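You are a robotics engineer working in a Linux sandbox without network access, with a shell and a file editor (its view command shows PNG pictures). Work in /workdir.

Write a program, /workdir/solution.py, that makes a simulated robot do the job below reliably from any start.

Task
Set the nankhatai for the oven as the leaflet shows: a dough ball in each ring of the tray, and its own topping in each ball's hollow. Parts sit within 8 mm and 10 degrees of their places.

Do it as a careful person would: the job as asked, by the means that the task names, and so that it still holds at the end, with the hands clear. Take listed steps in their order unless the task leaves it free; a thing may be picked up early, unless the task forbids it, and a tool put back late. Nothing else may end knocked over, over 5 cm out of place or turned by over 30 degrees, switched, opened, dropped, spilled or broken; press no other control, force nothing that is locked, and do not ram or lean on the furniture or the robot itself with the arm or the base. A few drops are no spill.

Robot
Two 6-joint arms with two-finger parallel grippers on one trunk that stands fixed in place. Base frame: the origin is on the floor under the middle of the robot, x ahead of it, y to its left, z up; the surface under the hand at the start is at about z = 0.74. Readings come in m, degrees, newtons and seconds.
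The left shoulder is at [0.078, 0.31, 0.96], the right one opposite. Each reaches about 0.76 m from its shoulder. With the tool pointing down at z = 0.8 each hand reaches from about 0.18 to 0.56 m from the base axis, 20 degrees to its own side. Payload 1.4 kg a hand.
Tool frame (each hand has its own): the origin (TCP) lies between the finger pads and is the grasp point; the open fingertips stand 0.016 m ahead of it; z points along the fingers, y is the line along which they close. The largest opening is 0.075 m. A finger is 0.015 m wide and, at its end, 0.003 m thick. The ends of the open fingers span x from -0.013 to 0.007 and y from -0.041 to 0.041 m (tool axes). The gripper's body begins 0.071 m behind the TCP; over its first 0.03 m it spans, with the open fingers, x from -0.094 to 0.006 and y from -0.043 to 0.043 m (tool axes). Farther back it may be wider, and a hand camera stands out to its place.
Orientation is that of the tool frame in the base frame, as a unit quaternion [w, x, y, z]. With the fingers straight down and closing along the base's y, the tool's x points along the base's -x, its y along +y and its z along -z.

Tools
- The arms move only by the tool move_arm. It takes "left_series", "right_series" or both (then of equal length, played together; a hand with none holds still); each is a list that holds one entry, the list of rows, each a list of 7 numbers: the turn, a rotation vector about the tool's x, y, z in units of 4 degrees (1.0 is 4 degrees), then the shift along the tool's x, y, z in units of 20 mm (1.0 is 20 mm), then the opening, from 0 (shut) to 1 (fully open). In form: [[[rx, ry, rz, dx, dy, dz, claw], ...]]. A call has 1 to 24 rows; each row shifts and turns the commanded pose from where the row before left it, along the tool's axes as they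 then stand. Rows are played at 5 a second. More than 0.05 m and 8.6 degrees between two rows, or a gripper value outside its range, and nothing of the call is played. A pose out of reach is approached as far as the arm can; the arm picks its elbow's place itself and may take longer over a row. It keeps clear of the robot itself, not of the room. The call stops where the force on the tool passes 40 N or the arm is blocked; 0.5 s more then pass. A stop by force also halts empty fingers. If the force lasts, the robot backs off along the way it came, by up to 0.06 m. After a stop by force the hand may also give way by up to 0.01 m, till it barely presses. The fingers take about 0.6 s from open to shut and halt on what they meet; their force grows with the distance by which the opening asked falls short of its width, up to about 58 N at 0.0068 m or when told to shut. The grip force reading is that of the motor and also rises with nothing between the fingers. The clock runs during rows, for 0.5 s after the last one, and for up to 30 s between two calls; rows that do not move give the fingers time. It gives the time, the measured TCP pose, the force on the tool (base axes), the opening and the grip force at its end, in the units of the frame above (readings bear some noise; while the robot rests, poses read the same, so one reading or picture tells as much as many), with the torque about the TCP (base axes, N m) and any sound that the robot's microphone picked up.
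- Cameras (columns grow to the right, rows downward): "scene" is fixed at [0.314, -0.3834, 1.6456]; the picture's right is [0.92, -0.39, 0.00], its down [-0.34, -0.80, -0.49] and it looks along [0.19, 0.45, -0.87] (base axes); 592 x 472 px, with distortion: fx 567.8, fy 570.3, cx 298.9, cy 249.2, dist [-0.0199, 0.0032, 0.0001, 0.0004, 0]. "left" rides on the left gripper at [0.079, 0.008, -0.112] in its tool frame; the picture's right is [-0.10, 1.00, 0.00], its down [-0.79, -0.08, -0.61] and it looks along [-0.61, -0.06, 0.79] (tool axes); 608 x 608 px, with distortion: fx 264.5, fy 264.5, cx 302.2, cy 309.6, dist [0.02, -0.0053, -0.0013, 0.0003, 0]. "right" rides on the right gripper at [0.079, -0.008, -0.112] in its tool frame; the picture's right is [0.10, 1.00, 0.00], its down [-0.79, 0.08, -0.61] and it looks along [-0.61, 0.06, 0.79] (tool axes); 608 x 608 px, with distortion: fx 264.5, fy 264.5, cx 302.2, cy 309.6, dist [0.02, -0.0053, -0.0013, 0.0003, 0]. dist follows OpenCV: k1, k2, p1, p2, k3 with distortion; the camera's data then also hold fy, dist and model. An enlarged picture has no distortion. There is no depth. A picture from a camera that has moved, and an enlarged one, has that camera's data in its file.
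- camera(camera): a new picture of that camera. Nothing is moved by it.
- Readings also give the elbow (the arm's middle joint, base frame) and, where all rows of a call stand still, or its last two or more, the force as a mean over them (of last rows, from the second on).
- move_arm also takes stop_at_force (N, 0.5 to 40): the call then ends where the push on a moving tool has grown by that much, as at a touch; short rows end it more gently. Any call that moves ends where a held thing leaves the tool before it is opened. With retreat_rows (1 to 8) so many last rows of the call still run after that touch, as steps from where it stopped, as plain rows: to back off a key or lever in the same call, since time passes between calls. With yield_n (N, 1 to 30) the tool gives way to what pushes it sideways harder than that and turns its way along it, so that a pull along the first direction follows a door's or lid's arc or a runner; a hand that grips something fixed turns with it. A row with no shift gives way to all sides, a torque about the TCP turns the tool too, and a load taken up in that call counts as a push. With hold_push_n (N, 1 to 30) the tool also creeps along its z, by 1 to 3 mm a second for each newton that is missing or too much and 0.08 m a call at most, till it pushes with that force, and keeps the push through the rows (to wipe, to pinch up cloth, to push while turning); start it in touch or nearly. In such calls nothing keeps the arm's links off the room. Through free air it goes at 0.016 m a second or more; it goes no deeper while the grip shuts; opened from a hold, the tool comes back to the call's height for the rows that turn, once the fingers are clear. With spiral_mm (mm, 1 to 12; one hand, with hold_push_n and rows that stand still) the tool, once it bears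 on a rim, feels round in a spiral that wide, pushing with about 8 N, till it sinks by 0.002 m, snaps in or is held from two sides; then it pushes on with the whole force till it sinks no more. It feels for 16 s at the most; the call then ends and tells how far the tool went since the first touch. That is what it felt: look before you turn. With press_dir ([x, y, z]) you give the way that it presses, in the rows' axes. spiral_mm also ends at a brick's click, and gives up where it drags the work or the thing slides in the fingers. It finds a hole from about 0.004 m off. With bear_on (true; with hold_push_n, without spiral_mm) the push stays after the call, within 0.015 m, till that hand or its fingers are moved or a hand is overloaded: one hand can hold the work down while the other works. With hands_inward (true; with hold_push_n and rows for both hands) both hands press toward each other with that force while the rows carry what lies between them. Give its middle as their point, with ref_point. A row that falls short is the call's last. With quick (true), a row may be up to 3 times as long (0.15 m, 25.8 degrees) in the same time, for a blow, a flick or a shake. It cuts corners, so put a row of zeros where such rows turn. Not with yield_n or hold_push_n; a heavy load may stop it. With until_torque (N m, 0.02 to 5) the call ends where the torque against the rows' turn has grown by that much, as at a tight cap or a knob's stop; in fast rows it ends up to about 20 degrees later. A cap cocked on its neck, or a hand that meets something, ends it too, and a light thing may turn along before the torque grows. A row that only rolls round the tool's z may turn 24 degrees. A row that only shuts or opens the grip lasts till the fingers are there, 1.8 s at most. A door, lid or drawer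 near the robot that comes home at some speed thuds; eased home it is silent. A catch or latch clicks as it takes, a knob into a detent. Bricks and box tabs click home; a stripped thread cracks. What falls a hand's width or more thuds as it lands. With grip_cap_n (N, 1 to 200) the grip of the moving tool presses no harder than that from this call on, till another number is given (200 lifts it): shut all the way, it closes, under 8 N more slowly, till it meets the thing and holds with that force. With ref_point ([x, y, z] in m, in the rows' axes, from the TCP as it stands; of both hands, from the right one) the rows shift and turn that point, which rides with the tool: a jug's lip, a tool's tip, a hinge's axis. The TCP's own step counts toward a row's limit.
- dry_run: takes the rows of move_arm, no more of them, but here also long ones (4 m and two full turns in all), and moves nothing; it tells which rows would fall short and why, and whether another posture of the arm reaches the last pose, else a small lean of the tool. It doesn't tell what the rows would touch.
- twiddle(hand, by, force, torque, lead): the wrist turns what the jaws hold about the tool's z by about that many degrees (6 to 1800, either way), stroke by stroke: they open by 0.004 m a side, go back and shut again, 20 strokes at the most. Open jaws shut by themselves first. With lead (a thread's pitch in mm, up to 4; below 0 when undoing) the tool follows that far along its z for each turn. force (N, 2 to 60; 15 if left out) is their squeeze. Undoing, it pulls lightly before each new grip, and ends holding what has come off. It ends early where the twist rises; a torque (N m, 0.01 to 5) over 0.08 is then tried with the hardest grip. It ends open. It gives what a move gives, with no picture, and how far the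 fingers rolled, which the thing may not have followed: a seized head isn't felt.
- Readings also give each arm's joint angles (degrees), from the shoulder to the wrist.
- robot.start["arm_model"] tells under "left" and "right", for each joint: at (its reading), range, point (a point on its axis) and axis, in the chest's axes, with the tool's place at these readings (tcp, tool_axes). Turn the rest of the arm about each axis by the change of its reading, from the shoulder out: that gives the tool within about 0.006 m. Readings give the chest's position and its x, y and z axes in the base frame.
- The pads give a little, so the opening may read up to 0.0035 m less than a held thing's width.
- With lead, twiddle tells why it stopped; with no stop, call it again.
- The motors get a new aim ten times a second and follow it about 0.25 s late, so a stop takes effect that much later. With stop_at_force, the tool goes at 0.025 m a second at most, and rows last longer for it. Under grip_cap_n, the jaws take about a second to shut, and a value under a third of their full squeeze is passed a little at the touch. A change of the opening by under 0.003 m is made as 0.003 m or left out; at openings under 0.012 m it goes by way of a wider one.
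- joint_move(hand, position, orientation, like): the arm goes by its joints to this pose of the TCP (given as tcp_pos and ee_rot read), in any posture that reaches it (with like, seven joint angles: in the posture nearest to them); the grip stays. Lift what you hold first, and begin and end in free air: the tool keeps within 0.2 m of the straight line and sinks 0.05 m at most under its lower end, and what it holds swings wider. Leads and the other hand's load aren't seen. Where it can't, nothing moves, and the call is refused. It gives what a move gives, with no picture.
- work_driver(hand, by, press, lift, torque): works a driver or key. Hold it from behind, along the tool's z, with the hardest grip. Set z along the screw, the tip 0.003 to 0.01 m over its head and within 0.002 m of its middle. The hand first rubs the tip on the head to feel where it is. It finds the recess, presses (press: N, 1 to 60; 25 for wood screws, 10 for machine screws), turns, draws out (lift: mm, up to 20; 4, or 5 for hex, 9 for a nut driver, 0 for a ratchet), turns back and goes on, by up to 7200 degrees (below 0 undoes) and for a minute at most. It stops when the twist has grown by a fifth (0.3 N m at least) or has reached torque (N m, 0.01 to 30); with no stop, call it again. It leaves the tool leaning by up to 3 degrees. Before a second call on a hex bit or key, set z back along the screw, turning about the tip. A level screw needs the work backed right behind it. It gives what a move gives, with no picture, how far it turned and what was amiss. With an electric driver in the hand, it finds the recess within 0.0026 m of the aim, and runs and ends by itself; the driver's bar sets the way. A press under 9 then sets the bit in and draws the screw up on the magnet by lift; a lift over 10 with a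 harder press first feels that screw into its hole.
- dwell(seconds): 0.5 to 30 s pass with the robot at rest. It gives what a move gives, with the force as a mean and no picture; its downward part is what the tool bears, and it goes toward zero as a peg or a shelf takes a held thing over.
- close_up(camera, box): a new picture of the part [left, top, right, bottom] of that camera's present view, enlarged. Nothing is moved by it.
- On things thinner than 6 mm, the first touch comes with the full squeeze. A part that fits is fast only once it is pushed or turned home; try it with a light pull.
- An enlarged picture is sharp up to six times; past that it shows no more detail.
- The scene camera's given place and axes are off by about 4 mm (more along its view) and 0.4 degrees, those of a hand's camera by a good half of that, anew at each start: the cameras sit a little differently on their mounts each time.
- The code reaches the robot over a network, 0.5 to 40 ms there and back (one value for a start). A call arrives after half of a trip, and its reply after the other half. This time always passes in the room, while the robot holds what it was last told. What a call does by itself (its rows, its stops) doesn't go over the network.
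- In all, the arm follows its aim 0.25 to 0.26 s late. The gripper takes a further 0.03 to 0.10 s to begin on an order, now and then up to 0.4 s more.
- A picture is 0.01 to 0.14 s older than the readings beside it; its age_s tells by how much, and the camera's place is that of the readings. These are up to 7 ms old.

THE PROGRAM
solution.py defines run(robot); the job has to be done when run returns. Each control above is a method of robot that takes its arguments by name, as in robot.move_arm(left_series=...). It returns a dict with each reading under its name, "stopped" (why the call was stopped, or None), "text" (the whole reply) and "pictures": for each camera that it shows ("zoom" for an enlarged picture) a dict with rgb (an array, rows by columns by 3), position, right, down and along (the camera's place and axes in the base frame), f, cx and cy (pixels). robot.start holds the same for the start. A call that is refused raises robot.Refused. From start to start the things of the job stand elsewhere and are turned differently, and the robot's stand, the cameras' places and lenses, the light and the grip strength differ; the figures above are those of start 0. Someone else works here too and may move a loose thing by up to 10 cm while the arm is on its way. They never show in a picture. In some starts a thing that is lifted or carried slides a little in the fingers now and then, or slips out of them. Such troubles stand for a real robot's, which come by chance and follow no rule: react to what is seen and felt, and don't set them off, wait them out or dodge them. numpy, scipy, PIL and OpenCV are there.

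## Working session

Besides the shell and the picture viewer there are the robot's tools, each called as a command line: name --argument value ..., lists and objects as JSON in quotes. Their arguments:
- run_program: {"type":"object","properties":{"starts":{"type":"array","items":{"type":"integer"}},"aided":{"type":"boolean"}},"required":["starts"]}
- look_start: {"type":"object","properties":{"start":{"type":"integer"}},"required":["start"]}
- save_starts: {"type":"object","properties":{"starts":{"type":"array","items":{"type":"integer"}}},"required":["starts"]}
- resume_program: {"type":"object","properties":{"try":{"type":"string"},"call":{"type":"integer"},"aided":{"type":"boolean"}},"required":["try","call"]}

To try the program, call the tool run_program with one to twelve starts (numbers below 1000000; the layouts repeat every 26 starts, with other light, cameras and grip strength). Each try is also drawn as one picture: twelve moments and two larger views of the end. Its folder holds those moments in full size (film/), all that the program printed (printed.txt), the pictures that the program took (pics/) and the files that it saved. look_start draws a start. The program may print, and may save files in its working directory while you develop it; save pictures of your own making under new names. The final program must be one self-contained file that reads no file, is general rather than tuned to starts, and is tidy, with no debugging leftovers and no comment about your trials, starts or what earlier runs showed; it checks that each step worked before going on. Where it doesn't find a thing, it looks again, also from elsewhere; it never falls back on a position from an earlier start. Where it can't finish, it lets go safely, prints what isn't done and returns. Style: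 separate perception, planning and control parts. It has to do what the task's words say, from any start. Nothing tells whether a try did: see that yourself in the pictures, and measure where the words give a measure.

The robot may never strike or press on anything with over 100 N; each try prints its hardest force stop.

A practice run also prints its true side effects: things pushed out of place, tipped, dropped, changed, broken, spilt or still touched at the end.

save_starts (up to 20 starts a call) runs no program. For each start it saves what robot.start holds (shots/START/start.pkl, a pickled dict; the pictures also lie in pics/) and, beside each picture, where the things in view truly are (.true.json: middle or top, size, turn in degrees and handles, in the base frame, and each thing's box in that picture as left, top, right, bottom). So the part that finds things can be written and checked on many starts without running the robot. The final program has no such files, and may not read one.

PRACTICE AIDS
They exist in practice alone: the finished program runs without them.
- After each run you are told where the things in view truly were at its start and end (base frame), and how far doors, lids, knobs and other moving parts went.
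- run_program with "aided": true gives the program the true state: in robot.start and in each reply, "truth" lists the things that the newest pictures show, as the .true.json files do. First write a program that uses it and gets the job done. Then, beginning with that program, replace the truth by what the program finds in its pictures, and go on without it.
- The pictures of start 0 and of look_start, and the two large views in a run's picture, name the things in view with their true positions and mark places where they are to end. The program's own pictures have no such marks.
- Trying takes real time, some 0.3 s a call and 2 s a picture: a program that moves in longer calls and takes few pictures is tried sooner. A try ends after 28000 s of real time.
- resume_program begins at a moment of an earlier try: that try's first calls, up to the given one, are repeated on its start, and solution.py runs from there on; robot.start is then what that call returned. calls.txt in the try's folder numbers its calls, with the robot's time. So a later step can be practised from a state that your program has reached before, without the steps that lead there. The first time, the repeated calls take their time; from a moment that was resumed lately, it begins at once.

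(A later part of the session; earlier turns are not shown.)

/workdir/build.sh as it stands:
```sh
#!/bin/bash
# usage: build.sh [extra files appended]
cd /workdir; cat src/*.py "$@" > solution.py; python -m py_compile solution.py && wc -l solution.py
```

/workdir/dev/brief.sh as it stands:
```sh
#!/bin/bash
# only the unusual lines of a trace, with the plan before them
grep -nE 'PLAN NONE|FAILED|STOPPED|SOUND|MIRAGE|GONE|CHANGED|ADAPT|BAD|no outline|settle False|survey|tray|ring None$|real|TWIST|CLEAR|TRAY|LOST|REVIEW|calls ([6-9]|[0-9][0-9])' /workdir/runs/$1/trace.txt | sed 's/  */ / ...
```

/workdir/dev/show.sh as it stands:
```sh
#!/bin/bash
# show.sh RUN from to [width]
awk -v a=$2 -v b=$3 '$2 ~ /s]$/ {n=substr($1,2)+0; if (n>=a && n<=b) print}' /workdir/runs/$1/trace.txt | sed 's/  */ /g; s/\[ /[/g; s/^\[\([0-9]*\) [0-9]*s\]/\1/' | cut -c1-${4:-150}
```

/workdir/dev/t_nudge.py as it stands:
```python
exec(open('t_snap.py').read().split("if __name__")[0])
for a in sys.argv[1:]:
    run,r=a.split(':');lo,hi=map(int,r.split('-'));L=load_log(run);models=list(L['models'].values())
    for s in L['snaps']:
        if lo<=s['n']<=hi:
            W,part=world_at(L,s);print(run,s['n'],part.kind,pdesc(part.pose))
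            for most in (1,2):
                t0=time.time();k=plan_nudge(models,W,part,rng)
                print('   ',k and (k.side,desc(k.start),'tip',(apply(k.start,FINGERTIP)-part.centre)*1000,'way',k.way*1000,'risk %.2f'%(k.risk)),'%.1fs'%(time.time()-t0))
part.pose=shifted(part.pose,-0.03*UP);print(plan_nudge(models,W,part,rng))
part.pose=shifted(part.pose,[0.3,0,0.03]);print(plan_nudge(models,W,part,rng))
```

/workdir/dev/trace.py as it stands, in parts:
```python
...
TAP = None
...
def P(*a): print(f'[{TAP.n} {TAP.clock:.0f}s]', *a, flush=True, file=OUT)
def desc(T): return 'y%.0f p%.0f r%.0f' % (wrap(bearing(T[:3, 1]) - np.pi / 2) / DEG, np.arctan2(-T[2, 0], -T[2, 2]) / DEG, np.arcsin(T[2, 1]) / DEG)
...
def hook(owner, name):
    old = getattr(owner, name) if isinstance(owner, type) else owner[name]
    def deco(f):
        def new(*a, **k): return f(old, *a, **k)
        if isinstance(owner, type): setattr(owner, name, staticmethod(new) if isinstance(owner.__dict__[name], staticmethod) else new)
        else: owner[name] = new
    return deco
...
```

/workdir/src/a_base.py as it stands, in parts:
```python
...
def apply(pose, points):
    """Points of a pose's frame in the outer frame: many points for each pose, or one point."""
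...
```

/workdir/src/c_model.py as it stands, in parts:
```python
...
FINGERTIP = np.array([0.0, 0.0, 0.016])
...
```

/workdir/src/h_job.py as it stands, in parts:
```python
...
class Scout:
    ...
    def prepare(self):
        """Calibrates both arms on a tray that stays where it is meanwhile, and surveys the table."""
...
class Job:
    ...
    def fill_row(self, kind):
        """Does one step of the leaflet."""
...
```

```bash
cd /workdir; cat >> dev/trace.py <<'EOF'
@hook(G, 'plan_nudge')
def _(old, models, world, part, rng):
    s = old(models, world, part, rng)
    P('NUDGE', part.kind, s and (s.side, desc(s.start), 'tip %s' % ((apply(s.start, FINGERTIP) - part.centre) * 1000), 'way %s' % (s.way * 1000), 'risk %.2f' % s.risk)); return s
@hook(Arm, 'sweep')
def _(old, a, start, way):
    old(a, start, way); P('  sweep miss', (apply(a.pose, FINGERTIP) - apply(start, FINGERTIP) - way) * 1000, 'F', TAP.mv[a.side + '_wrist_force'])
EOF
sed -i 's/PLAN NONE|/PLAN NONE|NUDGE|/' dev/brief.sh
cat > dev/exp_rows.py <<'EOF'

def _exp(self):
    self.scout.prepare()
    for kind in ('cardamom', 'almond'): self.fill_row(kind)
Job.run = _exp
EOF
(cd dev; python t_nudge.py 032_start147:487-498 032_start147:788-793 035_start153:499-499 | sed 's/array//g'); ./build.sh dev/trace.py dev/exp_rows.py
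```

```text
032_start147 487 almond [553.7  -2.6 747.7] t180 yaw18
    ('right', 'y22 p29 r0', 'tip', ([ 3.9,  0.1,  4.6]), 'way', ([-4.4, 12.0,  0.0]), 'risk -0.74') 4.8s
    ('left', 'y-36 p35 r0', 'tip', ([ 3.0, -4.3,  5.1]), 'way', ([-2.2, 12.7,  0.0]), 'risk -0.65') 4.4s
032_start147 498 almond [553.5  -3.0 747.8] t180 yaw19
    ('right', 'y48 p32 r0', 'tip', ([ 3.2,  0.3,  5.1]), 'way', ([-2.4, 13.7,  0.0]), 'risk -0.66') 5.4s
    ('left', 'y-34 p35 r0', 'tip', ([ 4.8, -3.7,  5.1]), 'way', ([  0.0,  12.7,   0.0]), 'risk -0.68') 5.1s
032_start147 788 almond [ 639.8   29.6  747.7] t0 yaw-144
    ('left', 'y-16 p42 r0', 'tip', ([ 9.9,  5.4,  5.2]), 'way', ([-16.3, -19.4,   0.0]), 'risk 0.32') 2.5s
    ('left', 'y-37 p41 r0', 'tip', ([ 8.5,  3.5,  5.4]), 'way', ([-15.9, -19.0,   0.0]), 'risk 0.37') 2.6s
032_start147 793 almond [ 640.5   29.6  747.8] t0 yaw-144
    ('left', 'y-28 p43 r0', 'tip', ([ 8.7,  1.7,  5.6]), 'way', ([-15.2, -18.1,   0.0]), 'risk 0.45') 2.8s
    ('left', 'y-24 p43 r0', 'tip', ([  9.0,  14.2,   4.5]), 'way', ([-10.3, -28.2,   0.0]), 'risk 0.65') 2.6s
035_start153 499 almond [ 629.1   10.1  744.6] t0 yaw123
    ('right', 'y10 p49 r0', 'tip', ([ 2.7,  3.1,  6.1]), 'way', ([19.7, -7.2,  0.0]), 'risk 0.06') 3.1s
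    ('left', 'y-32 p43 r0', 'tip', ([ 1.8, -3.8,  5.7]), 'way', ([ 16.4,  13.7,   0.0]), 'risk -0.15') 2.9s
None
None
2541 solution.py
```

run_program --starts '[177,179,153,183]' --aided true

```text
start 177: the program ran to its end; ended at 1064 s after 518 calls; force stops 0; side effects: none; picture: runs/039_start177/film.png
truly, at the start (base frame, m): lined oven tray middle [0.538, 0.056, 0.746], turned -176.0 degrees; cardamom dough ball middle [0.517, 0.373, 0.756], turned 164.0 degrees; whole almond middle [0.489, -0.287, 0.752], turned 134.0 degrees; cardamom dough ball middle [0.609, 0.296, 0.756], turned -90.0 degrees; whole almond middle [0.582, -0.097, 0.744], turned -29.0 degrees; cardamom dough ball middle [0.447, 0.439, 0.756], turned -176.0 degrees; whole almond middle [0.598, -0.262, 0.752], turned -148.0 degrees; rose dough ball middle [0.422, 0.245, 0.753], turned 115.0 degrees; candied cherry middle [0.549, -0.223, 0.755], turned -168.0 degrees; rose dough ball middle [0.535, 0.444, 0.756], turned -90.0 degrees; candied cherry middle [0.505, -0.082, 0.747], turned 27.0 degrees; rose dough ball middle [0.645, 0.372, 0.756], turned 126.0 degrees; candied cherry middle [0.52, -0.174, 0.755], turned -132.0 degrees; cocoa dough ball middle [0.609, 0.444, 0.756], turned -90.0 degrees; pistachio kernel middle [0.537, -0.136, 0.753], turned -90.0 degrees; cocoa dough ball middle [0.415, 0.342, 0.755], turned 41.0 degrees
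truly, at the end (base frame, m): lined oven tray middle [0.538, 0.056, 0.746], turned -176.0 degrees; cardamom dough ball middle [0.544, -0.013, 0.752], turned 62.0 degrees; whole almond middle [0.459, -0.02, 0.762], turned -176.0 degrees; cardamom dough ball middle [0.627, -0.005, 0.752], turned -117.0 degrees; whole almond middle [0.628, -0.005, 0.762], turned -174.0 degrees; cardamom dough ball middle [0.46, -0.018, 0.752], turned 130.0 degrees; whole almond middle [0.544, -0.016, 0.762], turned -175.0 degrees; rose dough ball middle [0.422, 0.245, 0.753], turned 115.0 degrees; candied cherry middle [0.549, -0.223, 0.755], turned -168.0 degrees; rose dough ball middle [0.535, 0.444, 0.756], turned -90.0 degrees; candied cherry middle [0.505, -0.082, 0.747], turned 27.0 degrees; rose dough ball middle [0.645, 0.372, 0.756], turned 127.0 degrees; candied cherry middle [0.52, -0.174, 0.755], turned -132.0 degrees; cocoa dough ball middle [0.609, 0.444, 0.756], turned -90.0 degrees; pistachio kernel middle [0.537, -0.136, 0.753], turned -90.0 degrees; cocoa dough ball middle [0.415, 0.342, 0.755], turned 42.0 degrees
not in place: 3 rose, 3 cocoa, 3 cherry, 3 pistachio

start 179: the program ran to its end; ended at 1351 s after 638 calls; force stops 0; side effects: none; picture: runs/039_start179/film.png
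truly, at the start (base frame, m): lined oven tray middle [0.553, 0.228, 0.746], turned -92.0 degrees; cardamom dough ball middle [0.519, 0.54, 0.756], turned -82.0 degrees; whole almond middle [0.62, -0.002, 0.744], turned 110.0 degrees; cardamom dough ball middle [0.615, 0.461, 0.756], turned -88.0 degrees; whole almond middle [0.491, -0.067, 0.752], turned -52.0 degrees; cardamom dough ball middle [0.414, 0.626, 0.754], turned 99.0 degrees; whole almond middle [0.422, 0.049, 0.744], turned 23.0 degrees; rose dough ball middle [0.448, 0.424, 0.756], turned -74.0 degrees; candied cherry middle [0.49, -0.142, 0.755], turned 104.0 degrees; rose dough ball middle [0.544, 0.619, 0.756], turned 92.0 degrees; candied cherry middle [0.539, -0.041, 0.755], turned 159.0 degrees; rose dough ball middle [0.601, 0.526, 0.756], turned 5.0 degrees; candied cherry middle [0.513, 0.055, 0.747], turned -94.0 degrees; cocoa dough ball middle [0.478, 0.607, 0.756], turned 73.0 degrees; pistachio kernel middle [0.421, -0.041, 0.749], turned 16.0 degrees; cocoa dough ball middle [0.42, 0.484, 0.755], turned -164.0 degrees
truly, at the end (base frame, m): lined oven tray middle [0.553, 0.228, 0.746], turned -92.0 degrees; cardamom dough ball middle [0.618, 0.226, 0.752], turned -67.0 degrees; whole almond middle [0.624, 0.31, 0.762], turned -91.0 degrees; cardamom dough ball middle [0.616, 0.141, 0.752], turned -147.0 degrees; whole almond middle [0.619, 0.142, 0.762], turned -92.0 degrees; cardamom dough ball middle [0.623, 0.311, 0.752], turned -52.0 degrees; whole almond middle [0.618, 0.226, 0.762], turned -91.0 degrees; rose dough ball middle [0.448, 0.424, 0.756], turned -74.0 degrees; candied cherry middle [0.489, -0.142, 0.755], turned 104.0 degrees; rose dough ball middle [0.544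, 0.619, 0.756], turned 92.0 degrees; candied cherry middle [0.539, -0.041, 0.755], turned 159.0 degrees; rose dough ball middle [0.601, 0.526, 0.756], turned 5.0 degrees; candied cherry middle [0.508, 0.056, 0.747], turned -94.0 degrees; cocoa dough ball middle [0.478, 0.607, 0.756], turned 73.0 degrees; pistachio kernel middle [0.411, -0.028, 0.745], turned 66.0 degrees; cocoa dough ball middle [0.42, 0.484, 0.755], turned -164.0 degrees
not in place: 3 rose, 3 cocoa, 3 cherry, 3 pistachio

start 153: the program ran to its end; ended at 1188 s after 587 calls; force stops 0; side effects: none; picture: runs/039_start153/film.png
truly, at the start (base frame, m): lined oven tray middle [0.553, 0.228, 0.746], turned -92.0 degrees; cardamom dough ball middle [0.519, 0.54, 0.756], turned -82.0 degrees; whole almond middle [0.62, -0.002, 0.744], turned 110.0 degrees; cardamom dough ball middle [0.615, 0.461, 0.756], turned -88.0 degrees; whole almond middle [0.491, -0.067, 0.752], turned -52.0 degrees; cardamom dough ball middle [0.414, 0.626, 0.754], turned 99.0 degrees; whole almond middle [0.422, 0.049, 0.744], turned 23.0 degrees; rose dough ball middle [0.448, 0.424, 0.756], turned -74.0 degrees; candied cherry middle [0.49, -0.142, 0.755], turned 104.0 degrees; rose dough ball middle [0.544, 0.619, 0.756], turned 92.0 degrees; candied cherry middle [0.539, -0.041, 0.755], turned 159.0 degrees; rose dough ball middle [0.6, 0.526, 0.756], turned 5.0 degrees; candied cherry middle [0.513, 0.055, 0.747], turned -93.0 degrees; cocoa dough ball middle [0.478, 0.608, 0.756], turned 73.0 degrees; pistachio kernel middle [0.421, -0.04, 0.749], turned 16.0 degrees; cocoa dough ball middle [0.42, 0.485, 0.755], turned -164.0 degrees
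truly, at the end (base frame, m): lined oven tray middle [0.553, 0.228, 0.746], turned -92.0 degrees; cardamom dough ball middle [0.62, 0.227, 0.752], turned -82.0 degrees; whole almond middle [0.62, 0.14, 0.762], turned -93.0 degrees; cardamom dough ball middle [0.618, 0.141, 0.752], turned -134.0 degrees; whole almond middle [0.622, 0.226, 0.762], turned -91.0 degrees; cardamom dough ball middle [0.623, 0.31, 0.752], turned -43.0 degrees; whole almond middle [0.625, 0.309, 0.762], turned -92.0 degrees; rose dough ball middle [0.448, 0.424, 0.756], turned -74.0 degrees; candied cherry middle [0.489, -0.142, 0.755], turned 104.0 degrees; rose dough ball middle [0.544, 0.619, 0.756], turned 92.0 degrees; candied cherry middle [0.539, -0.041, 0.755], turned 159.0 degrees; rose dough ball middle [0.6, 0.526, 0.756], turned 5.0 degrees; candied cherry middle [0.513, 0.055, 0.747], turned -93.0 degrees; cocoa dough ball middle [0.478, 0.608, 0.756], turned 73.0 degrees; pistachio kernel middle [0.418, -0.031, 0.746], turned 70.0 degrees; cocoa dough ball middle [0.42, 0.485, 0.755], turned -164.0 degrees
not in place: 3 rose, 3 cocoa, 3 cherry, 3 pistachio

start 183: the program ran to its end; ended at 559 s after 275 calls; force stops 0; side effects: none; picture: runs/039_start183/film.png
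truly, at the start (base frame, m): lined oven tray middle [0.532, 0.087, 0.746], turned -90.0 degrees; cardamom dough ball middle [0.538, 0.388, 0.756], turned -93.0 degrees; whole almond middle [0.627, -0.129, 0.746], turned -72.0 degrees; cardamom dough ball middle [0.609, 0.311, 0.756], turned -93.0 degrees; whole almond middle [0.462, -0.116, 0.752], turned 84.0 degrees; cardamom dough ball middle [0.468, 0.465, 0.756], turned -93.0 degrees; whole almond middle [0.423, -0.157, 0.744], turned 96.0 degrees; rose dough ball middle [0.462, 0.283, 0.756], turned -165.0 degrees; candied cherry middle [0.437, -0.192, 0.755], turned -11.0 degrees; rose dough ball middle [0.542, 0.462, 0.756], turned -93.0 degrees; candied cherry middle [0.435, -0.239, 0.755], turned 5.0 degrees; rose dough ball middle [0.626, 0.394, 0.756], turned -87.0 degrees; candied cherry middle [0.511, -0.276, 0.755], turned 30.0 degrees; cocoa dough ball middle [0.615, 0.459, 0.756], turned -93.0 degrees; pistachio kernel middle [0.465, -0.295, 0.753], turned -55.0 degrees; cocoa dough ball middle [0.439, 0.404, 0.756], turned 19.0 degrees
truly, at the end (base frame, m): lined oven tray middle [0.532, 0.087, 0.746], turned -90.0 degrees; cardamom dough ball middle [0.6, 0.087, 0.752], turned -78.0 degrees; whole almond middle [0.642, -0.126, 0.744], turned -84.0 degrees; cardamom dough ball middle [0.596, 0.003, 0.752], turned -168.0 degrees; whole almond middle [0.596, 0.172, 0.762], turned -91.0 degrees; cardamom dough ball middle [0.597, 0.173, 0.752], turned 19.0 degrees; whole almond middle [0.423, -0.157, 0.744], turned 96.0 degrees; rose dough ball middle [0.462, 0.283, 0.756], turned -165.0 degrees; candied cherry middle [0.437, -0.192, 0.755], turned -11.0 degrees; rose dough ball middle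 [0.542, 0.462, 0.756], turned -93.0 degrees; candied cherry middle [0.435, -0.239, 0.755], turned 5.0 degrees; rose dough ball middle [0.626, 0.394, 0.756], turned -87.0 degrees; candied cherry middle [0.511, -0.276, 0.755], turned 30.0 degrees; cocoa dough ball middle [0.615, 0.459, 0.756], turned -93.0 degrees; pistachio kernel middle [0.465, -0.295, 0.753], turned -55.0 degrees; cocoa dough ball middle [0.439, 0.404, 0.756], turned 19.0 degrees
olution.py", line 2298, in advance
    self.transfer(part, move)
    ~~~~~~~~~~~~~^^^^^^^^^^^^
  File "solution.py", line 2315, in transfer
    part.failures = 0 if move and Transfer(self.scout, part, move).run() else part.failures + 1
                                  ~~~~~~~~~~~~~~~~~~~~~~~~~~~~~~~~~~~~^^
  File "solution.py", line 2407, in new
    def new(*a, **k): return f(old, *a, **k)
                             ~^^^^^^^^^^^^^^
  File "solution.py", line 2519, in _
    ok = old(t)
  File "solution.py", line 2099, in run
    return self.take() and self.deliver()
                           ~~~~~~~~~~~~^^
  File "solution.py", line 2166, in deliver
    if not self.check():
           ~~~~~~~~~~^^
  File "solution.py", line 2179, in check
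    self.scout.glance(self.arm)
    ~~~~~~~~~~~~~~~~~^^^^^^^^^^
  File "solution.py", line 2016, in glance
    raise TrayMoved
<run_path>.TrayMoved
```

```bash
cd /workdir; for s in 177 179 153 183; do echo == $s; grep -E "inspect alm|PLAN (NONE|alm)|NUDGE|sweep|FAILED|FREEING \(|TRAY|CLEAR|LOST|survey|settle False|observe" runs/039_start$s/trace.txt | sed 's/array//g; s/  */ /g; s/| err.*//; s/-> ring.*//' | cut -c1-150; done
```

```text
== 177
[76 150s] survey False [[192.0, 192.0], [214.0, 229.0]] rose(538,443)0.93 coco(538,295)0.92 rose(654,374)0.92 coco(612,444)0.92 card(450,438)0.92 rose
[152 316s] hold LOST [ 0.0 0.0 0.0] [ 0.0 0.0 0.0] w38.4/0.0N t14 
[154 318s] hold LOST [ 0.0 0.0 0.0] [ 0.0 0.0 0.0] w38.4/0.1N t14 
[157 324s] TRANSFER FAILED
[160 329s] observe: gone ['coco(538,295,757)0.92'] new []
[192 395s] inspect almond [ 494.6 -289.0 752.5] t0 yaw135 38 
[192 395s] PLAN almond right w13.8 gap9.0 y-46 p14 r0 r0.24 
[218 437s] inspect almond [463.3 -20.6 762.5] t0 yaw-175 20 
[224 451s] inspect almond [585.6 -98.4 744.5] t0 yaw-28 18 
[224 451s] PLAN NONE almond
[224 451s] NUDGE almond ('right', 'y-24 p30 r0', 'tip [ 5.3 -3.0 4.7]', 'way [-16.0 13.4 0.0]', 'risk -0.21')
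[232 473s] sweep miss [ 3.5 -0.5 2.3] F [4.4, 1.7, -0.9]
[239 485s] inspect almond [574.5 -89.6 744.5] t0 yaw-25 24 
[239 485s] PLAN almond right w13.8 gap3.0 y-25 p32 r0 r0.47 
[247 504s] TRANSFER FAILED
[275 560s] observe: gone [] new ['coco(471,305,757)0.90', 'almo(405,150,748)0.70']
[275 560s] survey False [[191.0, 192.0], [230.0, 229.0]] rose(538,443)0.93 rose(654,374)0.92 coco(612,444)0.92 rose(427,246)0.92 coco(421,342)0.91 alm
[281 589s] inspect almond [575.5 -88.7 744.5] t0 yaw-26 24 
[281 589s] PLAN almond right w23.4 gap6.0 y64 p33 r0 r0.66 
[281 589s] FREEING ('right', 'w23.3', 'y70 p32 r0', 'r0.71', '[ 480.0 -240.0 752.5] t0 yaw-51', 'risk 1.13')
[305 633s] inspect almond [ 480.0 -242.0 752.5] t0 yaw-52 28 
[305 633s] PLAN almond right w13.8 gap9.0 y-52 p-3 r0 r0.10 
[327 670s] inspect almond [297.2 -88.5 744.5] t0 yaw-61 15 
[327 670s] PLAN almond right w13.8 gap9.0 y120 p27 r0 r0.16 
[335 690s] TRANSFER FAILED
[341 698s] inspect almond [296.5 -89.9 744.5] t0 yaw-60 33 
[347 712s] inspect almond [ 603.8 -263.6 752.5] t0 yaw-148 31 
[347 712s] PLAN almond right w13.8 gap9.0 y32 p28 r-0 r0.18 
[372 757s] inspect almond [547.9 -18.3 762.5] t0 yaw-175 29 
[388 789s] inspect almond [ 657.4 172.0 748.0] MIRAGE BAD7,BAD6 
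[400 812s] inspect almond [ 404.7 149.9 748.0] MIRAGE BAD8,BAD13,BAD2 
[409 833s] inspect almond [ 583.9 -420.0 752.5] MIRAGE 
[409 833s] PLAN almond right w13.8 gap9.0 y120 p46 r-0 r0.47 
[418 854s] TRANSFER FAILED
[448 910s] observe: gone [] new ['almo(434,-74,755)0.90', 'almo(404,151,748)0.76', 'almo(598,-61,754)0.75', 'almo(642,-57,753)0.72']
[448 910s] survey False [[191.0, 192.0], [230.0, 229.0]] rose(538,443)0.93 rose(654,374)0.92 coco(612,444)0.92 rose(427,246)0.92 coco(421,342)0.91 pis
[453 933s] inspect almond [297.1 -89.8 744.5] t0 yaw-60 13 
[456 938s] observe: gone ['almo(434,-74,755)0.90'] new []
[456 938s] inspect almond [434.0 -73.9 754.5] GONE 
[470 969s] inspect almond [ 404.2 151.4 748.0] MIRAGE BAD2,BAD1,BAD3 
[473 974s] observe: gone ['almo(598,-61,754)0.75', 'almo(642,-57,753)0.72'] new []
[473 974s] inspect almond [598.0 -61.1 753.5] GONE 
[473 974s] PLAN almond right w13.8 gap9.0 y-60 p-12 r0 r0.13 
[494 1014s] inspect almond [297.5 -60.0 744.5] t0 yaw-60 20 
[494 1014s] PLAN almond right w13.8 gap9.0 y120 p45 r0 r0.24 
[517 1058s] inspect almond [633.2 -6.0 762.5] t0 yaw-174 38 
== 179
[79 169s] survey False [[192.0, 191.0], [229.0, 229.0]] rose(603,530)0.93 card(419,633)0.92 rose(547,623)0.92 rose(450,430)0.92 card(521,544)0.92 coco
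[111 251s] observe: gone ['coco(543,463,757)0.91'] new ['almo(514,449,752)0.56', 'almo(511,475,752)0.55']
[139 306s] observe: gone [] new ['coco(512,465,757)0.92']
[170 361s] inspect almond [ 424.0 53.3 744.5] t180 yaw22 5,17 
[170 361s] PLAN almond right w23.4 gap6.0 y112 p39 r0 r0.40 
[193 405s] observe: gone ['almo(298,-150,749)0.98'] new ['almo(299,-159,744)0.96']
[193 405s] inspect almond [ 297.7 -149.6 748.8] GONE 
[198 413s] inspect almond [ 299.7 -159.6 744.5] t180 yaw10 11 
[198 413s] PLAN almond right w23.4 gap6.0 y-80 p-32 r1 r0.48 
[222 456s] inspect almond [ 449.2 -297.9 746.4] t102 yaw22 32 
[222 456s] PLAN almond right w8.9 gap6.0 y20 p7 r12 r0.16 
[241 493s] inspect almond [ 449.0 -329.9 746.6] t72 yaw90 33 
[241 493s] PLAN almond right w23.4 gap6.0 y-0 p-2 r-8 r0.44 
[261 527s] inspect almond [ 357.9 -206.6 744.5] t0 yaw24 32 
[261 527s] PLAN almond right w13.8 gap9.0 y24 p-2 r0 r0.09 
[280 560s] inspect almond [ 328.6 -150.3 744.5] t0 yaw136 22 
[280 560s] PLAN almond left w23.4 gap9.0 y-134 p39 r0 r0.63 
[304 614s] inspect almond [ 619.2 230.8 762.5] t0 yaw-91 28 
[310 628s] inspect almond [492.4 -62.5 752.5] t0 yaw-52 18 
[310 628s] PLAN almond left w13.8 gap6.0 y-52 p42 r3 r0.38 
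[332 668s] inspect almond [ 621.0 146.8 762.5] t0 yaw-92 19 
[337 677s] inspect almond [ 622.1 2.4 745.0] t0 yaw110 20 
[337 677s] PLAN NONE almond
[337 677s] FREEING ('right', 'w22.8', 'y5 p40 r0', 'r1.98', '[480.0 -0.0 752.5] t0 yaw135', 'risk 2.35')
[349 706s] observe: gone ['pist(423,-37,745)0.92'] new ['almo(623,1,744)0.94', 'pist(412,-23,745)0.93']
[350 706s] hold LOST [ 0.0 0.0 0.0] [ 0.0 0.0 0.0] BAD,BAD w21.4/0.0N t36 
[352 709s] hold LOST [ 0.0 0.0 0.0] [ 0.0 0.0 0.0] BAD,BAD w21.4/0.1N t36 
[355 718s] TRANSFER FAILED
[358 720s] observe: gone [] new ['almo(654,-167,752)0.67', 'almo(625,-186,753)0.60']
[360 726s] inspect almond [ 621.1 3.2 744.1] t0 yaw120 28 
[360 726s] PLAN NONE almond
[360 726s] CLEAR pistachio [607.0 -57.0 753.0] False
[366 746s] PLAN NONE almond
[366 746s] NUDGE almond ('right', 'y34 p39 r0', 'tip [ 2.5 9.8 4.9]', 'way [ 24.1 -41.7 0.0]', 'risk 0.80')
[371 764s] sweep miss [ 0.9 0.4 1.7] F [-6.1, -1.1, 0.8]
[398 810s] observe: gone ['almo(633,-18,744)0.91'] new ['almo(622,-3,744)0.91', 'almo(578,-265,753)0.65']
[398 810s] survey False [[193.0, 191.0], [228.0, 230.0]] rose(603,530)0.93 rose(547,623)0.92 rose(450,430)0.92 coco(480,612)0.92 coco(426,488)0.92 pis
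[403 836s] inspect almond [621.3 -1.9 745.1] t0 yaw114 24 
[403 836s] PLAN NONE almond
[403 836s] NUDGE almond ('right', 'y20 p41 r0', 'tip [ 0.6 5.3 6.1]', 'way [ 17.6 -14.8 0.0]', 'risk 0.16')
[408 852s] sweep miss [-0.4 0.9 0.6] F [-5.6, -3.6, 1.8]
[414 860s] inspect almond [625.5 -3.4 744.5] t0 yaw113 33 
[414 860s] PLAN NONE almond
[414 860s] FREEING ('right', 'w22.5', 'y5 p47 r0', 'r1.40', '[480.0 -0.0 752.5] t0 yaw138', 'risk 1.81')
[414 860s] NUDGE almond ('right', 'y44 p44 r0', 'tip [ 0.2 0.1 5.5]', 'way [ 12.3 7.1 0.0]', 'risk -0.03')
[422 883s] sweep miss [ 0.3 -2.6 1.5] F [-5.8, -2.6, 1.5]
[450 932s] survey False [[192.0, 192.0], [229.0, 230.0]] rose(603,530)0.93 rose(547,623)0.92 rose(450,430)0.92 coco(480,612)0.92 coco(426,488)0.92 pis
[456 962s] inspect almond [ 636.6 4.6 744.5] t0 yaw110 30 
[456 962s] PLAN almond right w23.4 gap9.0 y22 p45 r-0 r0.74 
[456 962s] FREEING ('right', 'w23.3', 'y15 p46 r0', 'r0.82', '[480.0 -0.0 752.5] t0 yaw135', 'risk 1.25')
[469 988s] observe: gone [] new ['almo(526,50,752)0.88']
[470 988s] hold LOST [ 0.0 0.0 0.0] [ 0.0 0.0 0.0] w21.9/0.0N t60 
[472 990s] hold LOST [ 0.0 0.0 0.0] [ 0.0 0.0 0.0] w21.9/0.1N t60 
[475 998s] TRANSFER FAILED
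[478 1001s] observe: gone ['almo(637,5,744)0.91'] new []
[478 1001s] inspect almond [ 636.6 4.6 744.5] GONE 
[483 1012s] inspect almond [ 525.6 51.6 752.5] t0 yaw86 23 
[483 1012s] PLAN NONE almond
[483 1012s] FREEING ('left', 'w20.4', 'y-40 p17 r0', 'r1.25', '[480.0 -0.0 752.5] t0 yaw86', 'risk 1.45')
[500 1049s] TRANSFER FAILED
[505 1059s] inspect almond [ 525.2 63.1 744.7] t0 yaw108 13 
[505 1059s] PLAN NONE almond
[505 1059s] CLEAR cherry [ 513.5 61.7 747.0] False
[510 1073s] PLAN NONE almond
[510 1073s] CLEAR cherry [ 511.0 60.3 746.6] True
[510 1073s] PLAN NONE cherry
[515 1091s] PLAN NONE almond
[515 1091s] NUDGE almond ('left', 'y3 p19 r0', 'tip [ 3.0 2.4 4.4]', 'way [ 19.6 7.1 0.0]', 'risk 0.18')
[523 1114s] sweep miss [ 0.2 0.4 -0.3] F [-4.4, 1.4, 0.3]
[549 1159s] observe: gone ['almo(535,67,745)0.88'] new ['almo(525,63,744)0.86']
[549 1159s] survey False [[192.0, 192.0], [229.0, 229.0]] rose(603,530)0.93 rose(547,623)0.92 rose(450,430)0.92 coco(480,612)0.92 coco(426,488)0.92 pi
[555 1186s] inspect almond [ 525.9 63.7 745.4] t0 yaw108 13 
[555 1186s] PLAN NONE almond
[555 1186s] NUDGE almond ('left', 'y29 p24 r0', 'tip [ 3.2 2.2 4.2]', 'way [ 19.5 7.1 0.0]', 'risk -0.29')
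[566 1219s] sweep miss [-0.7 -0.6 -2.2] F [-5.0, 2.9, 0.6]
[572 1230s] inspect almond [ 534.2 67.0 744.5] t0 yaw108 23 
[572 1230s] PLAN almond left w13.8 gap3.0 y-72 p17 r-0 r0.62 
[572 1230s] FREEING ('left', 'w13.8', 'y-75 p33 r0', 'r0.56', '[480.0 -0.0 752.5] t0 yaw133', 'risk 0.81')
[590 1263s] inspect almond [479.8 -2.1 752.5] t0 yaw132 36 
[590 1263s] PLAN almond left w13.8 gap9.0 y-49 p15 r0 r0.19 
[601 1282s] observe: gone ['pist(412,-23,745)0.93'] new []
[613 1302s] inspect almond [ 361.5 120.6 744.5] t0 yaw-180 24 
[613 1302s] PLAN almond left w23.4 gap9.0 y-90 p39 r-0 r0.53 
[637 1346s] inspect almond [ 625.1 314.4 762.5] t0 yaw-91 29 
== 153
[78 159s] survey False [[192.0, 191.0], [228.0, 229.0]] rose(606,537)0.93 rose(549,630)0.93 rose(454,436)0.92 card(422,638)0.92 card(524,551)0.92 coco
[173 359s] inspect almond [ 431.6 59.7 744.5] t180 yaw23 10,24 
[173 359s] PLAN almond left w23.4 gap3.0 y-67 p49 r-0 r0.61 
[196 401s] inspect almond [ 330.7 309.5 744.5] t180 yaw7 11 
[196 401s] PLAN almond left w23.4 gap6.0 y-82 p-36 r-0 r0.56 
[217 437s] inspect almond [ 359.8 452.1 746.4] t101 yaw32 34 
[217 437s] PLAN almond left w8.9 gap6.0 y31 p0 r11 r0.13 
[237 472s] inspect almond [ 358.2 31.3 746.5] t71 yaw3 27 
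[237 472s] PLAN almond right w23.4 gap6.0 y93 p49 r8 r0.67 
[257 516s] inspect almond [ 328.4 63.6 744.5] t0 yaw-150 17 
[257 516s] PLAN almond left w23.4 gap9.0 y-60 p33 r0 r0.51 
[283 571s] inspect almond [ 632.0 321.7 762.5] t0 yaw-92 23 
[286 577s] observe: gone ['pist(457,-64,753)0.97'] new ['pist(533,-109,753)0.97']
[288 582s] inspect almond [501.8 -56.0 752.5] t0 yaw-51 32 
[288 582s] PLAN almond left w13.8 gap4.5 y-50 p24 r4 r0.51 
[314 626s] inspect almond [ 630.4 237.8 762.5] t0 yaw-90 22 
[319 637s] inspect almond [ 629.1 10.3 744.5] t0 yaw110 21 
[319 637s] PLAN NONE almond
[319 637s] NUDGE almond ('right', 'y12 p45 r0', 'tip [ 3.0 3.4 5.8]', 'way [ 16.4 -13.7 0.0]', 'risk 0.13')
[328 664s] sweep miss [-1.4 3.4 -2.6] F [-5.3, -1.4, 1.3]
[334 672s] inspect almond [ 628.9 8.3 745.0] t0 yaw107 26 
[334 672s] PLAN NONE almond
[334 672s] CLEAR pistachio [615.9 -50.9 753.0] False
[339 684s] PLAN NONE almond
[339 684s] CLEAR pistachio [615.6 -51.3 753.0] True
[366 737s] PLAN NONE almond
[366 737s] NUDGE almond ('left', 'y0 p46 r0', 'tip [ 2.3 0.9 5.9]', 'way [ 12.9 0.0 0.0]', 'risk 0.04')
[372 751s] sweep miss [ 0.8 0.1 -1.9] F [-5.4, 3.6, 0.6]
[400 802s] observe: gone [] new ['almo(655,109,748)0.69']
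[400 802s] survey False [[192.0, 190.0], [229.0, 230.0]] rose(606,537)0.93 rose(549,630)0.93 rose(454,436)0.92 coco(482,619)0.92 coco(429,494)0.92 coc
[405 827s] inspect almond [ 631.3 7.9 744.5] t0 yaw107 22 
[405 827s] PLAN almond right w23.4 gap6.0 y17 p41 r1 r1.89 
[405 827s] FREEING ('right', 'w23.2', 'y10 p41 r0', 'r1.77', '[ 540.0 -180.0 744.5] t0 yaw107', 'risk 2.28')
[420 852s] hold LOST [ 0.0 0.0 0.0] [ 0.0 0.0 0.0] w21.1/0.1N t51 
[422 854s] hold LOST [ 0.0 0.0 0.0] [ 0.0 0.0 0.0] w21.1/0.1N t51 
[426 862s] TRANSFER FAILED
[431 870s] inspect almond [ 629.1 5.9 745.1] t0 yaw125 28 
[446 902s] inspect almond [ 654.9 108.6 748.0] MIRAGE BAD0,BAD1 
[446 902s] PLAN NONE almond
[446 902s] NUDGE almond ('left', 'y-29 p44 r0', 'tip [ 1.4 -2.9 6.5]', 'way [19.7 -7.2 0.0]', 'risk 0.49')
[451 917s] sweep miss [-0.9 -3.6 1.5] F [-6.7, 4.0, 1.0]
[457 926s] inspect almond [ 633.1 4.5 744.5] t0 yaw124 22 
[457 926s] PLAN NONE almond
[457 926s] NUDGE almond ('left', 'y-19 p43 r0', 'tip [ 1.0 -1.3 5.7]', 'way [ 20.2 7.4 0.0]', 'risk 0.16')
[467 949s] sweep miss [-1.9 -0.0 -2.8] F [-6.4, 2.1, 1.4]
[494 998s] survey False [[192.0, 191.0], [229.0, 230.0]] rose(606,537)0.93 rose(549,630)0.93 rose(454,436)0.92 coco(482,619)0.92 coco(429,494)0.92 coc
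[499 1022s] inspect almond [ 634.1 7.3 744.5] t0 yaw124 25 
[499 1022s] PLAN NONE almond
[499 1022s] FREEING ('right', 'w22.0', 'y10 p44 r0', 'r1.49', '[ 540.0 -180.0 744.5] t0 yaw124', 'risk 2.01')
[499 1022s] NUDGE almond ('right', 'y20 p48 r0', 'tip [ 1.3 1.1 6.0]', 'way [ 13.1 2.3 0.0]', 'risk 0.06')
[507 1041s] sweep miss [-1.8 1.6 -2.9] F [-5.0, -3.0, 1.2]
[513 1048s] inspect almond [ 631.3 5.1 744.5] t0 yaw122 23 
[513 1048s] PLAN NONE almond
[513 1048s] NUDGE almond ('left', 'y-15 p45 r0', 'tip [ 1.7 -1.5 5.8]', 'way [20.9 -3.7 0.0]', 'risk 0.16')
[521 1074s] sweep miss [-0.4 -2.5 0.9] F [-6.3, 2.5, 0.8]
[527 1081s] inspect almond [ 647.3 8.5 744.5] t0 yaw127 31 
[527 1081s] PLAN almond left w13.8 gap6.0 y-54 p45 r0 r0.71 
[527 1081s] FREEING ('left', 'w13.8', 'y-55 p48 r0', 'r0.59', '[ 390.0 90.0 744.5] t0 yaw102', 'risk 1.27')
[547 1114s] inspect almond [ 392.1 93.0 744.5] t0 yaw101 21 
[547 1114s] PLAN almond left w13.8 gap9.0 y-79 p1 r-0 r0.09 
[564 1141s] inspect almond [ 362.9 148.9 744.5] t0 yaw165 23 
[564 1141s] PLAN almond left w23.4 gap9.0 y-105 p40 r0 r0.52 
[586 1182s] inspect almond [ 627.8 152.3 762.5] t0 yaw-93 23 
== 183
[77 162s] survey False [[192.0, 191.0], [230.0, 228.0]] rose(525,473)0.93 rose(609,405)0.93 rose(443,296)0.92 coco(422,415)0.92 card(521,399)0.91 card
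[180 378s] inspect almond [ 445.1 -104.2 752.5] t0 yaw84 31 
[180 378s] PLAN almond right w13.8 gap9.0 y-96 p-18 r0 r0.14 
[204 420s] inspect almond [331.0 -95.8 744.5] t0 yaw-121 11 
[204 420s] PLAN almond left w13.8 gap9.0 y60 p-23 r-0 r0.13 
[231 469s] inspect almond [ 580.5 182.7 759.8] t0 yaw-92 20 
[239 491s] inspect almond [ 605.4 -119.0 746.5] t70 yaw-72 16 
[239 491s] PLAN NONE almond
[239 491s] NUDGE almond ('right', 'y1 p40 r0', 'tip [-3.8 0.9 6.2]', 'way [24.5 -4.3 0.0]', 'risk -1.06')
[246 509s] sweep miss [-1.3 3.5 1.1] F [-5.2, -1.9, 1.5]
[253 523s] inspect almond [ 622.4 -119.5 744.5] t180 yaw-84 19 
[253 523s] PLAN almond right w23.4 gap6.0 y6 p42 r0 r0.52 
[266 545s] TRAY MOVED [-2.3 -3.5] 0.1204902094140012
```

```bash
cd /workdir; dev/show.sh 039_start177 239 248 | cut -c1-170; dev/show.sh 039_start177 327 336| cut -c1-170; dev/show.sh 039_start177 409 419| cut -c1-170;  dev/show.sh 039_start177 140 158| cut -c1-170; dev/show.sh 039_start177 473 495| cut -c1-170; grep -h "opening.*grip" runs/037_start177/trace.txt | sed -n '19,60p' | awk '{print $4,$6,$NF}' | tr '\n' ';'
```

```text
239 inspect almond [574.5 -89.6 744.5] t0 yaw-25 24 | err [-1.3 0.2 0.5] true t0 dyaw -1 
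239 PLAN almond right w13.8 gap3.0 y-25 p32 r0 r0.47 -> ring None [360.0 -150.0 744.5] t0 yaw-60 y-60 p32 r0 drop 0.8 risk 1.20 2.2s
241 remeasure almond [-0.5 -0.3 0.0] ok | err [-1.9 -0.1 0.5] true t0 dyaw -1
244 settle True calls 3 miss [-0.2 0.0 0.5] rot [-0.2 -0.3 0.2] elbow 69 F [-3.1, -2.0, 2.1]
245 slip stop
245 opening 12.4 -> 12.2 calls 1 1.2s grip 45.0
246 opening 19.8 -> 20.1 calls 1 1.3s grip 0.0
247 TRANSFER FAILED
327 inspect almond [297.2 -88.5 744.5] t0 yaw-61 15 | err [-1.6 2.1 0.5] true t0 dyaw -0 
327 PLAN almond right w13.8 gap9.0 y120 p27 r0 r0.16 -> ring 1 [548.4 -13.8 762.5] t0 yaw-175 y5 p27 r0 drop 2.9 risk 0.38 1.0s
330 remeasure almond [0.2 -1.1 -0.3] ok | err [-1.4 1.0 0.2] true t0 dyaw -0
332 settle True calls 2 miss [0.0 -0.5 0.2] rot [-0.2 -0.2 0.4] elbow 129 F [-1.3, -1.1, 0.4]
333 slip stop
333 opening 12.4 -> 12.2 calls 1 2.0s grip 48.8
334 opening 31.9 -> 31.9 calls 1 0.9s grip 0.0
335 TRANSFER FAILED
409 inspect almond [583.9 -420.0 752.5] MIRAGE | err [30.7 -403.3 -9.5] true t0 dyaw 174
409 PLAN almond right w13.8 gap9.0 y120 p46 r-0 r0.47 -> ring 0 [631.9 -5.5 762.5] t0 yaw-175 y4 p46 r-0 drop 3.1 risk 0.79 1.8s
412 remeasure almond [0.4 -0.2 -0.1] ok | err [-1.9 1.5 0.3] true t0 dyaw -1
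415 settle True calls 3 miss [0.4 0.1 0.7] rot [-0.4 -0.0 0.1] elbow 128 F [-1.7, -0.7, 1.3]
416 slip stop
416 opening 12.4 -> 12.2 calls 1 1.9s grip 47.5
417 opening 31.9 -> 32.3 calls 1 1.0s grip 0.1
418 TRANSFER FAILED
141 remeasure cardamom [-0.1 0.1 0.2] ok | err [1.6 0.0 0.7] true t0 dyaw 0
145 settle True calls 4 miss [1.5 -0.4 1.6] rot [0.1 -0.3 -0.1] elbow 95 F [-3.7, -0.6, 1.4]
146 slip stop
146 opening 38.1 -> 38.4 calls 1 0.9s grip 0.3
147 hold [-0.1 -0.4 -0.3] [0.6 -0.5 -0.7] ok w38.4/0.3N t1 | err [1.4 -0.8 0.3] true t0 dyaw 0
150 anchor [0.0 -0.1 0.3 -0.2 -0.1 -0.0] [-0.4 0.1 -0.6] droop [0.1 0.1 -0.3 0.0 0.1 -0.1]
152 no outline cardamom [613.0 -12.8 855.7]
152 hold LOST [0.0 0.0 0.0] [0.0 0.0 0.0] w38.4/0.0N t14 | err [63.9 0.6 103.7] true t0 dyaw 0
154 no outline cardamom [610.9 -12.0 857.2]
154 hold LOST [0.0 0.0 0.0] [0.0 0.0 0.0] w38.4/0.1N t14 | err [61.9 1.4 105.2] true t0 dyaw 0
156 opening 48.4 -> 48.3 calls 1 0.8s grip 0.0
157 TRANSFER FAILED
473 observe: gone ['almo(598,-61,754)0.75', 'almo(642,-57,753)0.72'] new []
473 inspect almond [598.0 -61.1 753.5] GONE | err [48.5 -44.5 -8.5] true t0 dyaw 174
473 PLAN almond right w13.8 gap9.0 y-60 p-12 r0 r0.13 -> ring None [300.0 -60.0 744.5] t0 yaw-60 y-60 p-12 r0 drop 0.8 risk 0.96 2.1s
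477 remeasure almond [0.2 0.5 0.5] ok | err [-1.6 2.3 1.0] true t0 dyaw -1
479 settle True calls 2 miss [-1.1 -0.4 -0.5] rot [-0.2 -0.3 0.3] elbow 129 F [-1.3, -0.9, 1.5]
480 slip stop
480 opening 12.4 -> 12.9 calls 1 1.1s grip 11.8
481 hold [0.4 0.3 0.0] [-0.2 -0.4 0.3] ok w12.9/11.8N t0 | err [-1.5 2.5 -0.0] true t3 dyaw -1
484 anchor [0.0 0.0 -0.0 0.0 0.0 -0.0] [0.1 0.1 0.0] droop [0.1 0.3 -0.2 0.2 0.1 0.0]
486 hold [-0.0 -0.0 -0.0] [-0.0 0.0 0.1] ok w12.9/11.6N t0 | err [-1.5 2.0 0.1] true t3 dyaw -1
487 settle True calls 1 miss [-1.3 0.0 0.4] rot [0.5 0.4 -0.1] elbow 124 F [-1.7, -0.8, 1.0]
488 opening 20.8 -> 20.9 calls 1 0.9s grip 0.2
494 inspect almond [297.5 -60.0 744.5] t0 yaw-60 20 | err [-2.0 2.6 0.5] true t0 dyaw -0 
494 PLAN almond right w13.8 gap9.0 y120 p45 r0 r0.24 -> ring 0 [631.9 -5.5 762.5] t0 yaw-175 y4 p45 r0 drop 3.2 risk 0.57 0.8s
38.1 37.2 2.0;48.4 48.3 0.0;12.4 13.3 3.8;20.8 21.3 0.2;10.2 10.6 2.1;18.5 18.6 0.0;12.4 13.3 4.1;20.8 21.3 0.0;17.0 17.5 1.6;25.0 24.3 0.0;16.8 17.5 1.7;24.8 24.3 0.0;16.8 17.5 1.4;24.8 24.3 0.0;16.8 17.5 1.3;24.8 24.3 0.1;10.2 10.6 2.0;18.5 18.6 0.0;18.3 18.6 2.7;26.5 26.6 0.1;18.9 19.0 2.6;27.2 27.0 0.1;10.2 10.6 2.7;18.5 18.6 0.0;10.2 10.3 2.7;18.5 18.2 0.0;10.2 10.6 2.4;18.5 18.6 0.1;
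```

```bash
cd /workdir; for s in 177 179 153; do echo == $s; grep -hE "opening.*grip|PLAN [a-z]|NUDGE|FREEING \(|slip stop" runs/039_start$s/trace.txt | awk '/opening/{printf "%s>%s:%sN ",$4,$6,$NF} /slip/{printf "SLIP "} /PLAN/{printf "\n%s %s %s: ",$1,$4,$5} /NUDGE/{printf "\n%s NUDGE %s: ",$1,$5} /FREEING/{printf "(free %s) ",$4}'; echo; done; head -c 1500 runs/039_start177/calls.txt; grep -n "^2[2-4][0-9]\b" runs/039_start177/calls.txt | cut -c1-200 | head -30
```

```text
== 177

[82 cardamom left: 38.1>36.9:1.5N 48.4>47.9:0.1N 
[111 cardamom left: 38.1>38.0:1.3N 48.4>48.3:0.0N 
[139 cardamom left: SLIP 38.1>38.4:0.3N 48.4>48.3:0.0N 
[162 cardamom left: 38.1>38.0:0.6N 48.4>48.3:0.0N 
[192 almond right: SLIP 12.4>12.9:12.0N 20.8>20.9:0.2N 
[224 NUDGE ('right',: 0.0>0.0:40.3N 
[239 almond right: SLIP 12.4>12.2:45.0N 19.8>20.1:0.0N 
[281 almond right: (free ('right',) 21.8>22.4:3.6N 30.3>30.8:0.1N 
[305 almond right: 12.4>13.3:4.3N 20.8>21.3:0.0N 
[327 almond right: SLIP 12.4>12.2:48.8N 31.9>31.9:0.0N 
[347 almond right: 12.4>12.9:5.8N 20.8>20.9:0.1N 
[409 almond right: SLIP 12.4>12.2:47.5N 31.9>32.3:0.1N 
[473 almond right: SLIP 12.4>12.9:11.8N 20.8>20.9:0.2N 
[494 almond right: 12.4>12.9:4.9N 20.8>21.3:0.2N 
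== 179

[85 cardamom left: SLIP 38.1>38.2:1.0N 48.4>48.1:0.0N 
[113 cardamom left: SLIP 38.1>38.2:1.6N 48.4>48.3:0.1N 
[142 cardamom left: 38.1>38.2:0.8N 48.4>48.1:0.1N 
[170 almond right: 21.9>22.8:4.2N 30.4>30.6:0.1N 
[198 almond right: 21.9>22.8:4.1N 30.4>30.6:0.0N 
[222 almond right: 8.0>8.7:3.5N 15.9>16.8:0.2N 
[241 almond right: 21.9>22.8:3.7N 30.4>30.6:0.0N 
[261 almond right: 12.4>13.1:5.3N 20.8>21.2:0.0N 
[280 almond left: 21.9>22.8:4.9N 30.4>30.6:0.0N 
[310 almond left: 12.4>13.1:3.9N 20.8>21.2:0.1N (free ('right',) 21.3>22.1:2.5N SLIP 29.8>29.4:0.0N 
[366 NUDGE ('right',: 0.0>0.0:45.6N 
[403 NUDGE ('right',: 0.0>0.0:46.0N (free ('right',) 
[414 NUDGE ('right',: 0.0>0.0:45.9N 
[456 almond right: (free ('right',) 21.8>22.5:3.5N SLIP 30.3>29.9:0.0N (free ('left',) 18.9>18.9:0.0N 26.4>26.9:0.0N 17.9>17.7:0.1N 26.4>26.9:0.1N 16.9>16.8:0.2N 26.4>26.9:0.0N 
[515 NUDGE ('left',: 0.0>0.0:45.9N 
[555 NUDGE ('left',: 0.0>0.0:45.8N 
[572 almond left: (free ('left',) 12.3>13.3:3.4N 20.8>21.4:0.2N 
[590 almond left: 12.4>13.1:4.7N 20.8>21.2:0.1N 
[613 almond left: 21.9>22.8:4.3N 30.4>30.6:0.0N 
== 153

[84 cardamom left: SLIP 38.1>38.2:1.1N 48.4>48.2:0.0N 
[114 cardamom left: SLIP 38.1>38.2:1.1N 48.4>48.2:0.1N 
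[144 cardamom left: SLIP 38.1>38.2:0.4N 48.4>48.2:0.1N 
[173 almond left: 21.9>22.8:4.7N 30.4>30.7:0.1N 
[196 almond left: 21.9>22.6:4.5N 30.4>30.7:0.0N 
[217 almond left: 8.0>8.6:4.1N 15.9>16.8:0.0N 
[237 almond right: 21.9>22.8:3.1N 30.4>30.7:0.1N 
[257 almond left: 21.9>22.8:4.6N 30.4>30.7:0.0N 
[288 almond left: 12.4>13.2:4.8N 20.8>21.1:0.1N 
[319 NUDGE ('right',: 0.0>0.0:46.0N 
[339 pistachio left: 10.2>10.8:1.9N 18.5>18.7:0.1N 
[366 NUDGE ('left',: 0.0>0.0:45.9N 
[405 almond right: (free ('right',) 21.7>22.1:0.0N 29.2>29.0:0.1N 20.7>21.4:1.5N 30.2>30.0:0.0N 
[446 NUDGE ('left',: 0.0>0.0:46.0N 
[457 NUDGE ('left',: 0.0>0.0:45.8N (free ('right',) 
[499 NUDGE ('right',: 0.0>0.0:45.8N 
[513 NUDGE ('left',: 0.0>0.0:45.8N 
[527 almond left: (free ('left',) 12.3>13.2:5.4N 20.8>21.1:0.0N 
[547 almond left: 12.4>13.0:6.2N 20.8>21.1:0.0N 
[564 almond left: 21.9>22.6:5.8N 30.4>30.7:0.0N 
1 2.6 s move_arm
2 5.4 s move_arm
3 5.5 s camera
4 9.7 s move_arm
5 9.7 s camera
6 13.1 s move_arm
7 13.2 s camera
8 17.4 s move_arm
9 17.4 s camera
10 22.0 s move_arm
11 22.0 s camera
12 27.9 s move_arm
13 30.9 s move_arm
14 30.9 s camera
15 35.1 s move_arm
16 35.2 s camera
17 38.6 s move_arm
18 38.7 s camera
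19 43.5 s move_arm
20 43.5 s camera
21 48.4 s move_arm
22 48.5 s camera
23 51.9 s move_arm
24 51.9 s camera
25 57.7 s move_arm
26 58.4 s move_arm
27 62.6 s move_arm
28 62.7 s camera
29 68.5 s move_arm
30 69.5 s move_arm
31 69.5 s camera
32 73.0 s move_arm
33 73.0 s camera
34 76.7 s move_arm
35 76.7 s camera
36 80.7 s move_arm
37 80.8 s camera
38 86.7 s move_arm
39 89.0 s move_arm
40 89.1 s camera
41 92.8 s move_arm
42 92.8 s camera
43 96.1 s move_arm
44 96.1 s camera
45 99.8 s move_arm
46 99.8 s camera
47 103.4 s move_arm
48 103.5 s camera
49 109.3 s move_arm
50 110.0 s move_arm
51 110.1 s camera
52 113.9 s move_arm
53 113.9 s camera
54 116.2 s move_arm
55 116.3 s camera
56 119.0 s move_arm
57 119.0 s camera
58 121.6 s move_arm
59 121.6 s camera
60 124.5 s move_arm
61 124.6 s camera
62 127.8 s move_arm
63 127.8 s camera
64 132.8 s move_arm
65 137.0 s move_arm
66 137.0 s camera
67 139.6 s move_arm
68 139.6 s camera
69 142.2 s move_arm
70 142.2 s camera
71 144.9 s move_arm
72 145.0 s camera
73 147.1 s move_arm
74 147.2 s camera
75 150.5 s move_arm
76 150.5 s camera
77 173.5 s move_arm
78 177.8 s move_arm
79 177.8 s close_up
80 178.0 s camera
81 182.6 s move_arm
82 182.6 s220:220 442.8 s close_up
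221:221 442.9 s camera
222:222 449.9 s move_arm
223:223 450.6 s move_arm
224:224 450.7 s close_up
225:225 462.2 s move_arm
226:226 462.3 s close_up
227:227 463.3 s move_arm
228:228 465.3 s move_arm
229:229 467.0 s move_arm
230:230 468.8 s move_arm
231:231 470.5 s move_arm
232:232 472.9 s move_arm
233:233 473.8 s move_arm
234:234 476.8 s move_arm
235:235 476.8 s close_up
236:236 476.9 s camera
237:237 484.1 s move_arm
238:238 485.0 s move_arm
239:239 485.1 s close_up
240:240 493.3 s move_arm
241:241 493.3 s close_up
242:242 495.7 s move_arm
243:243 497.7 s move_arm
244:244 499.4 s move_arm
245:245 500.6 s move_arm
246:246 501.9 s move_arm
247:247 503.6 s move_arm
248:248 508.0 s move_arm
249:249 508.7 s joint_move
```

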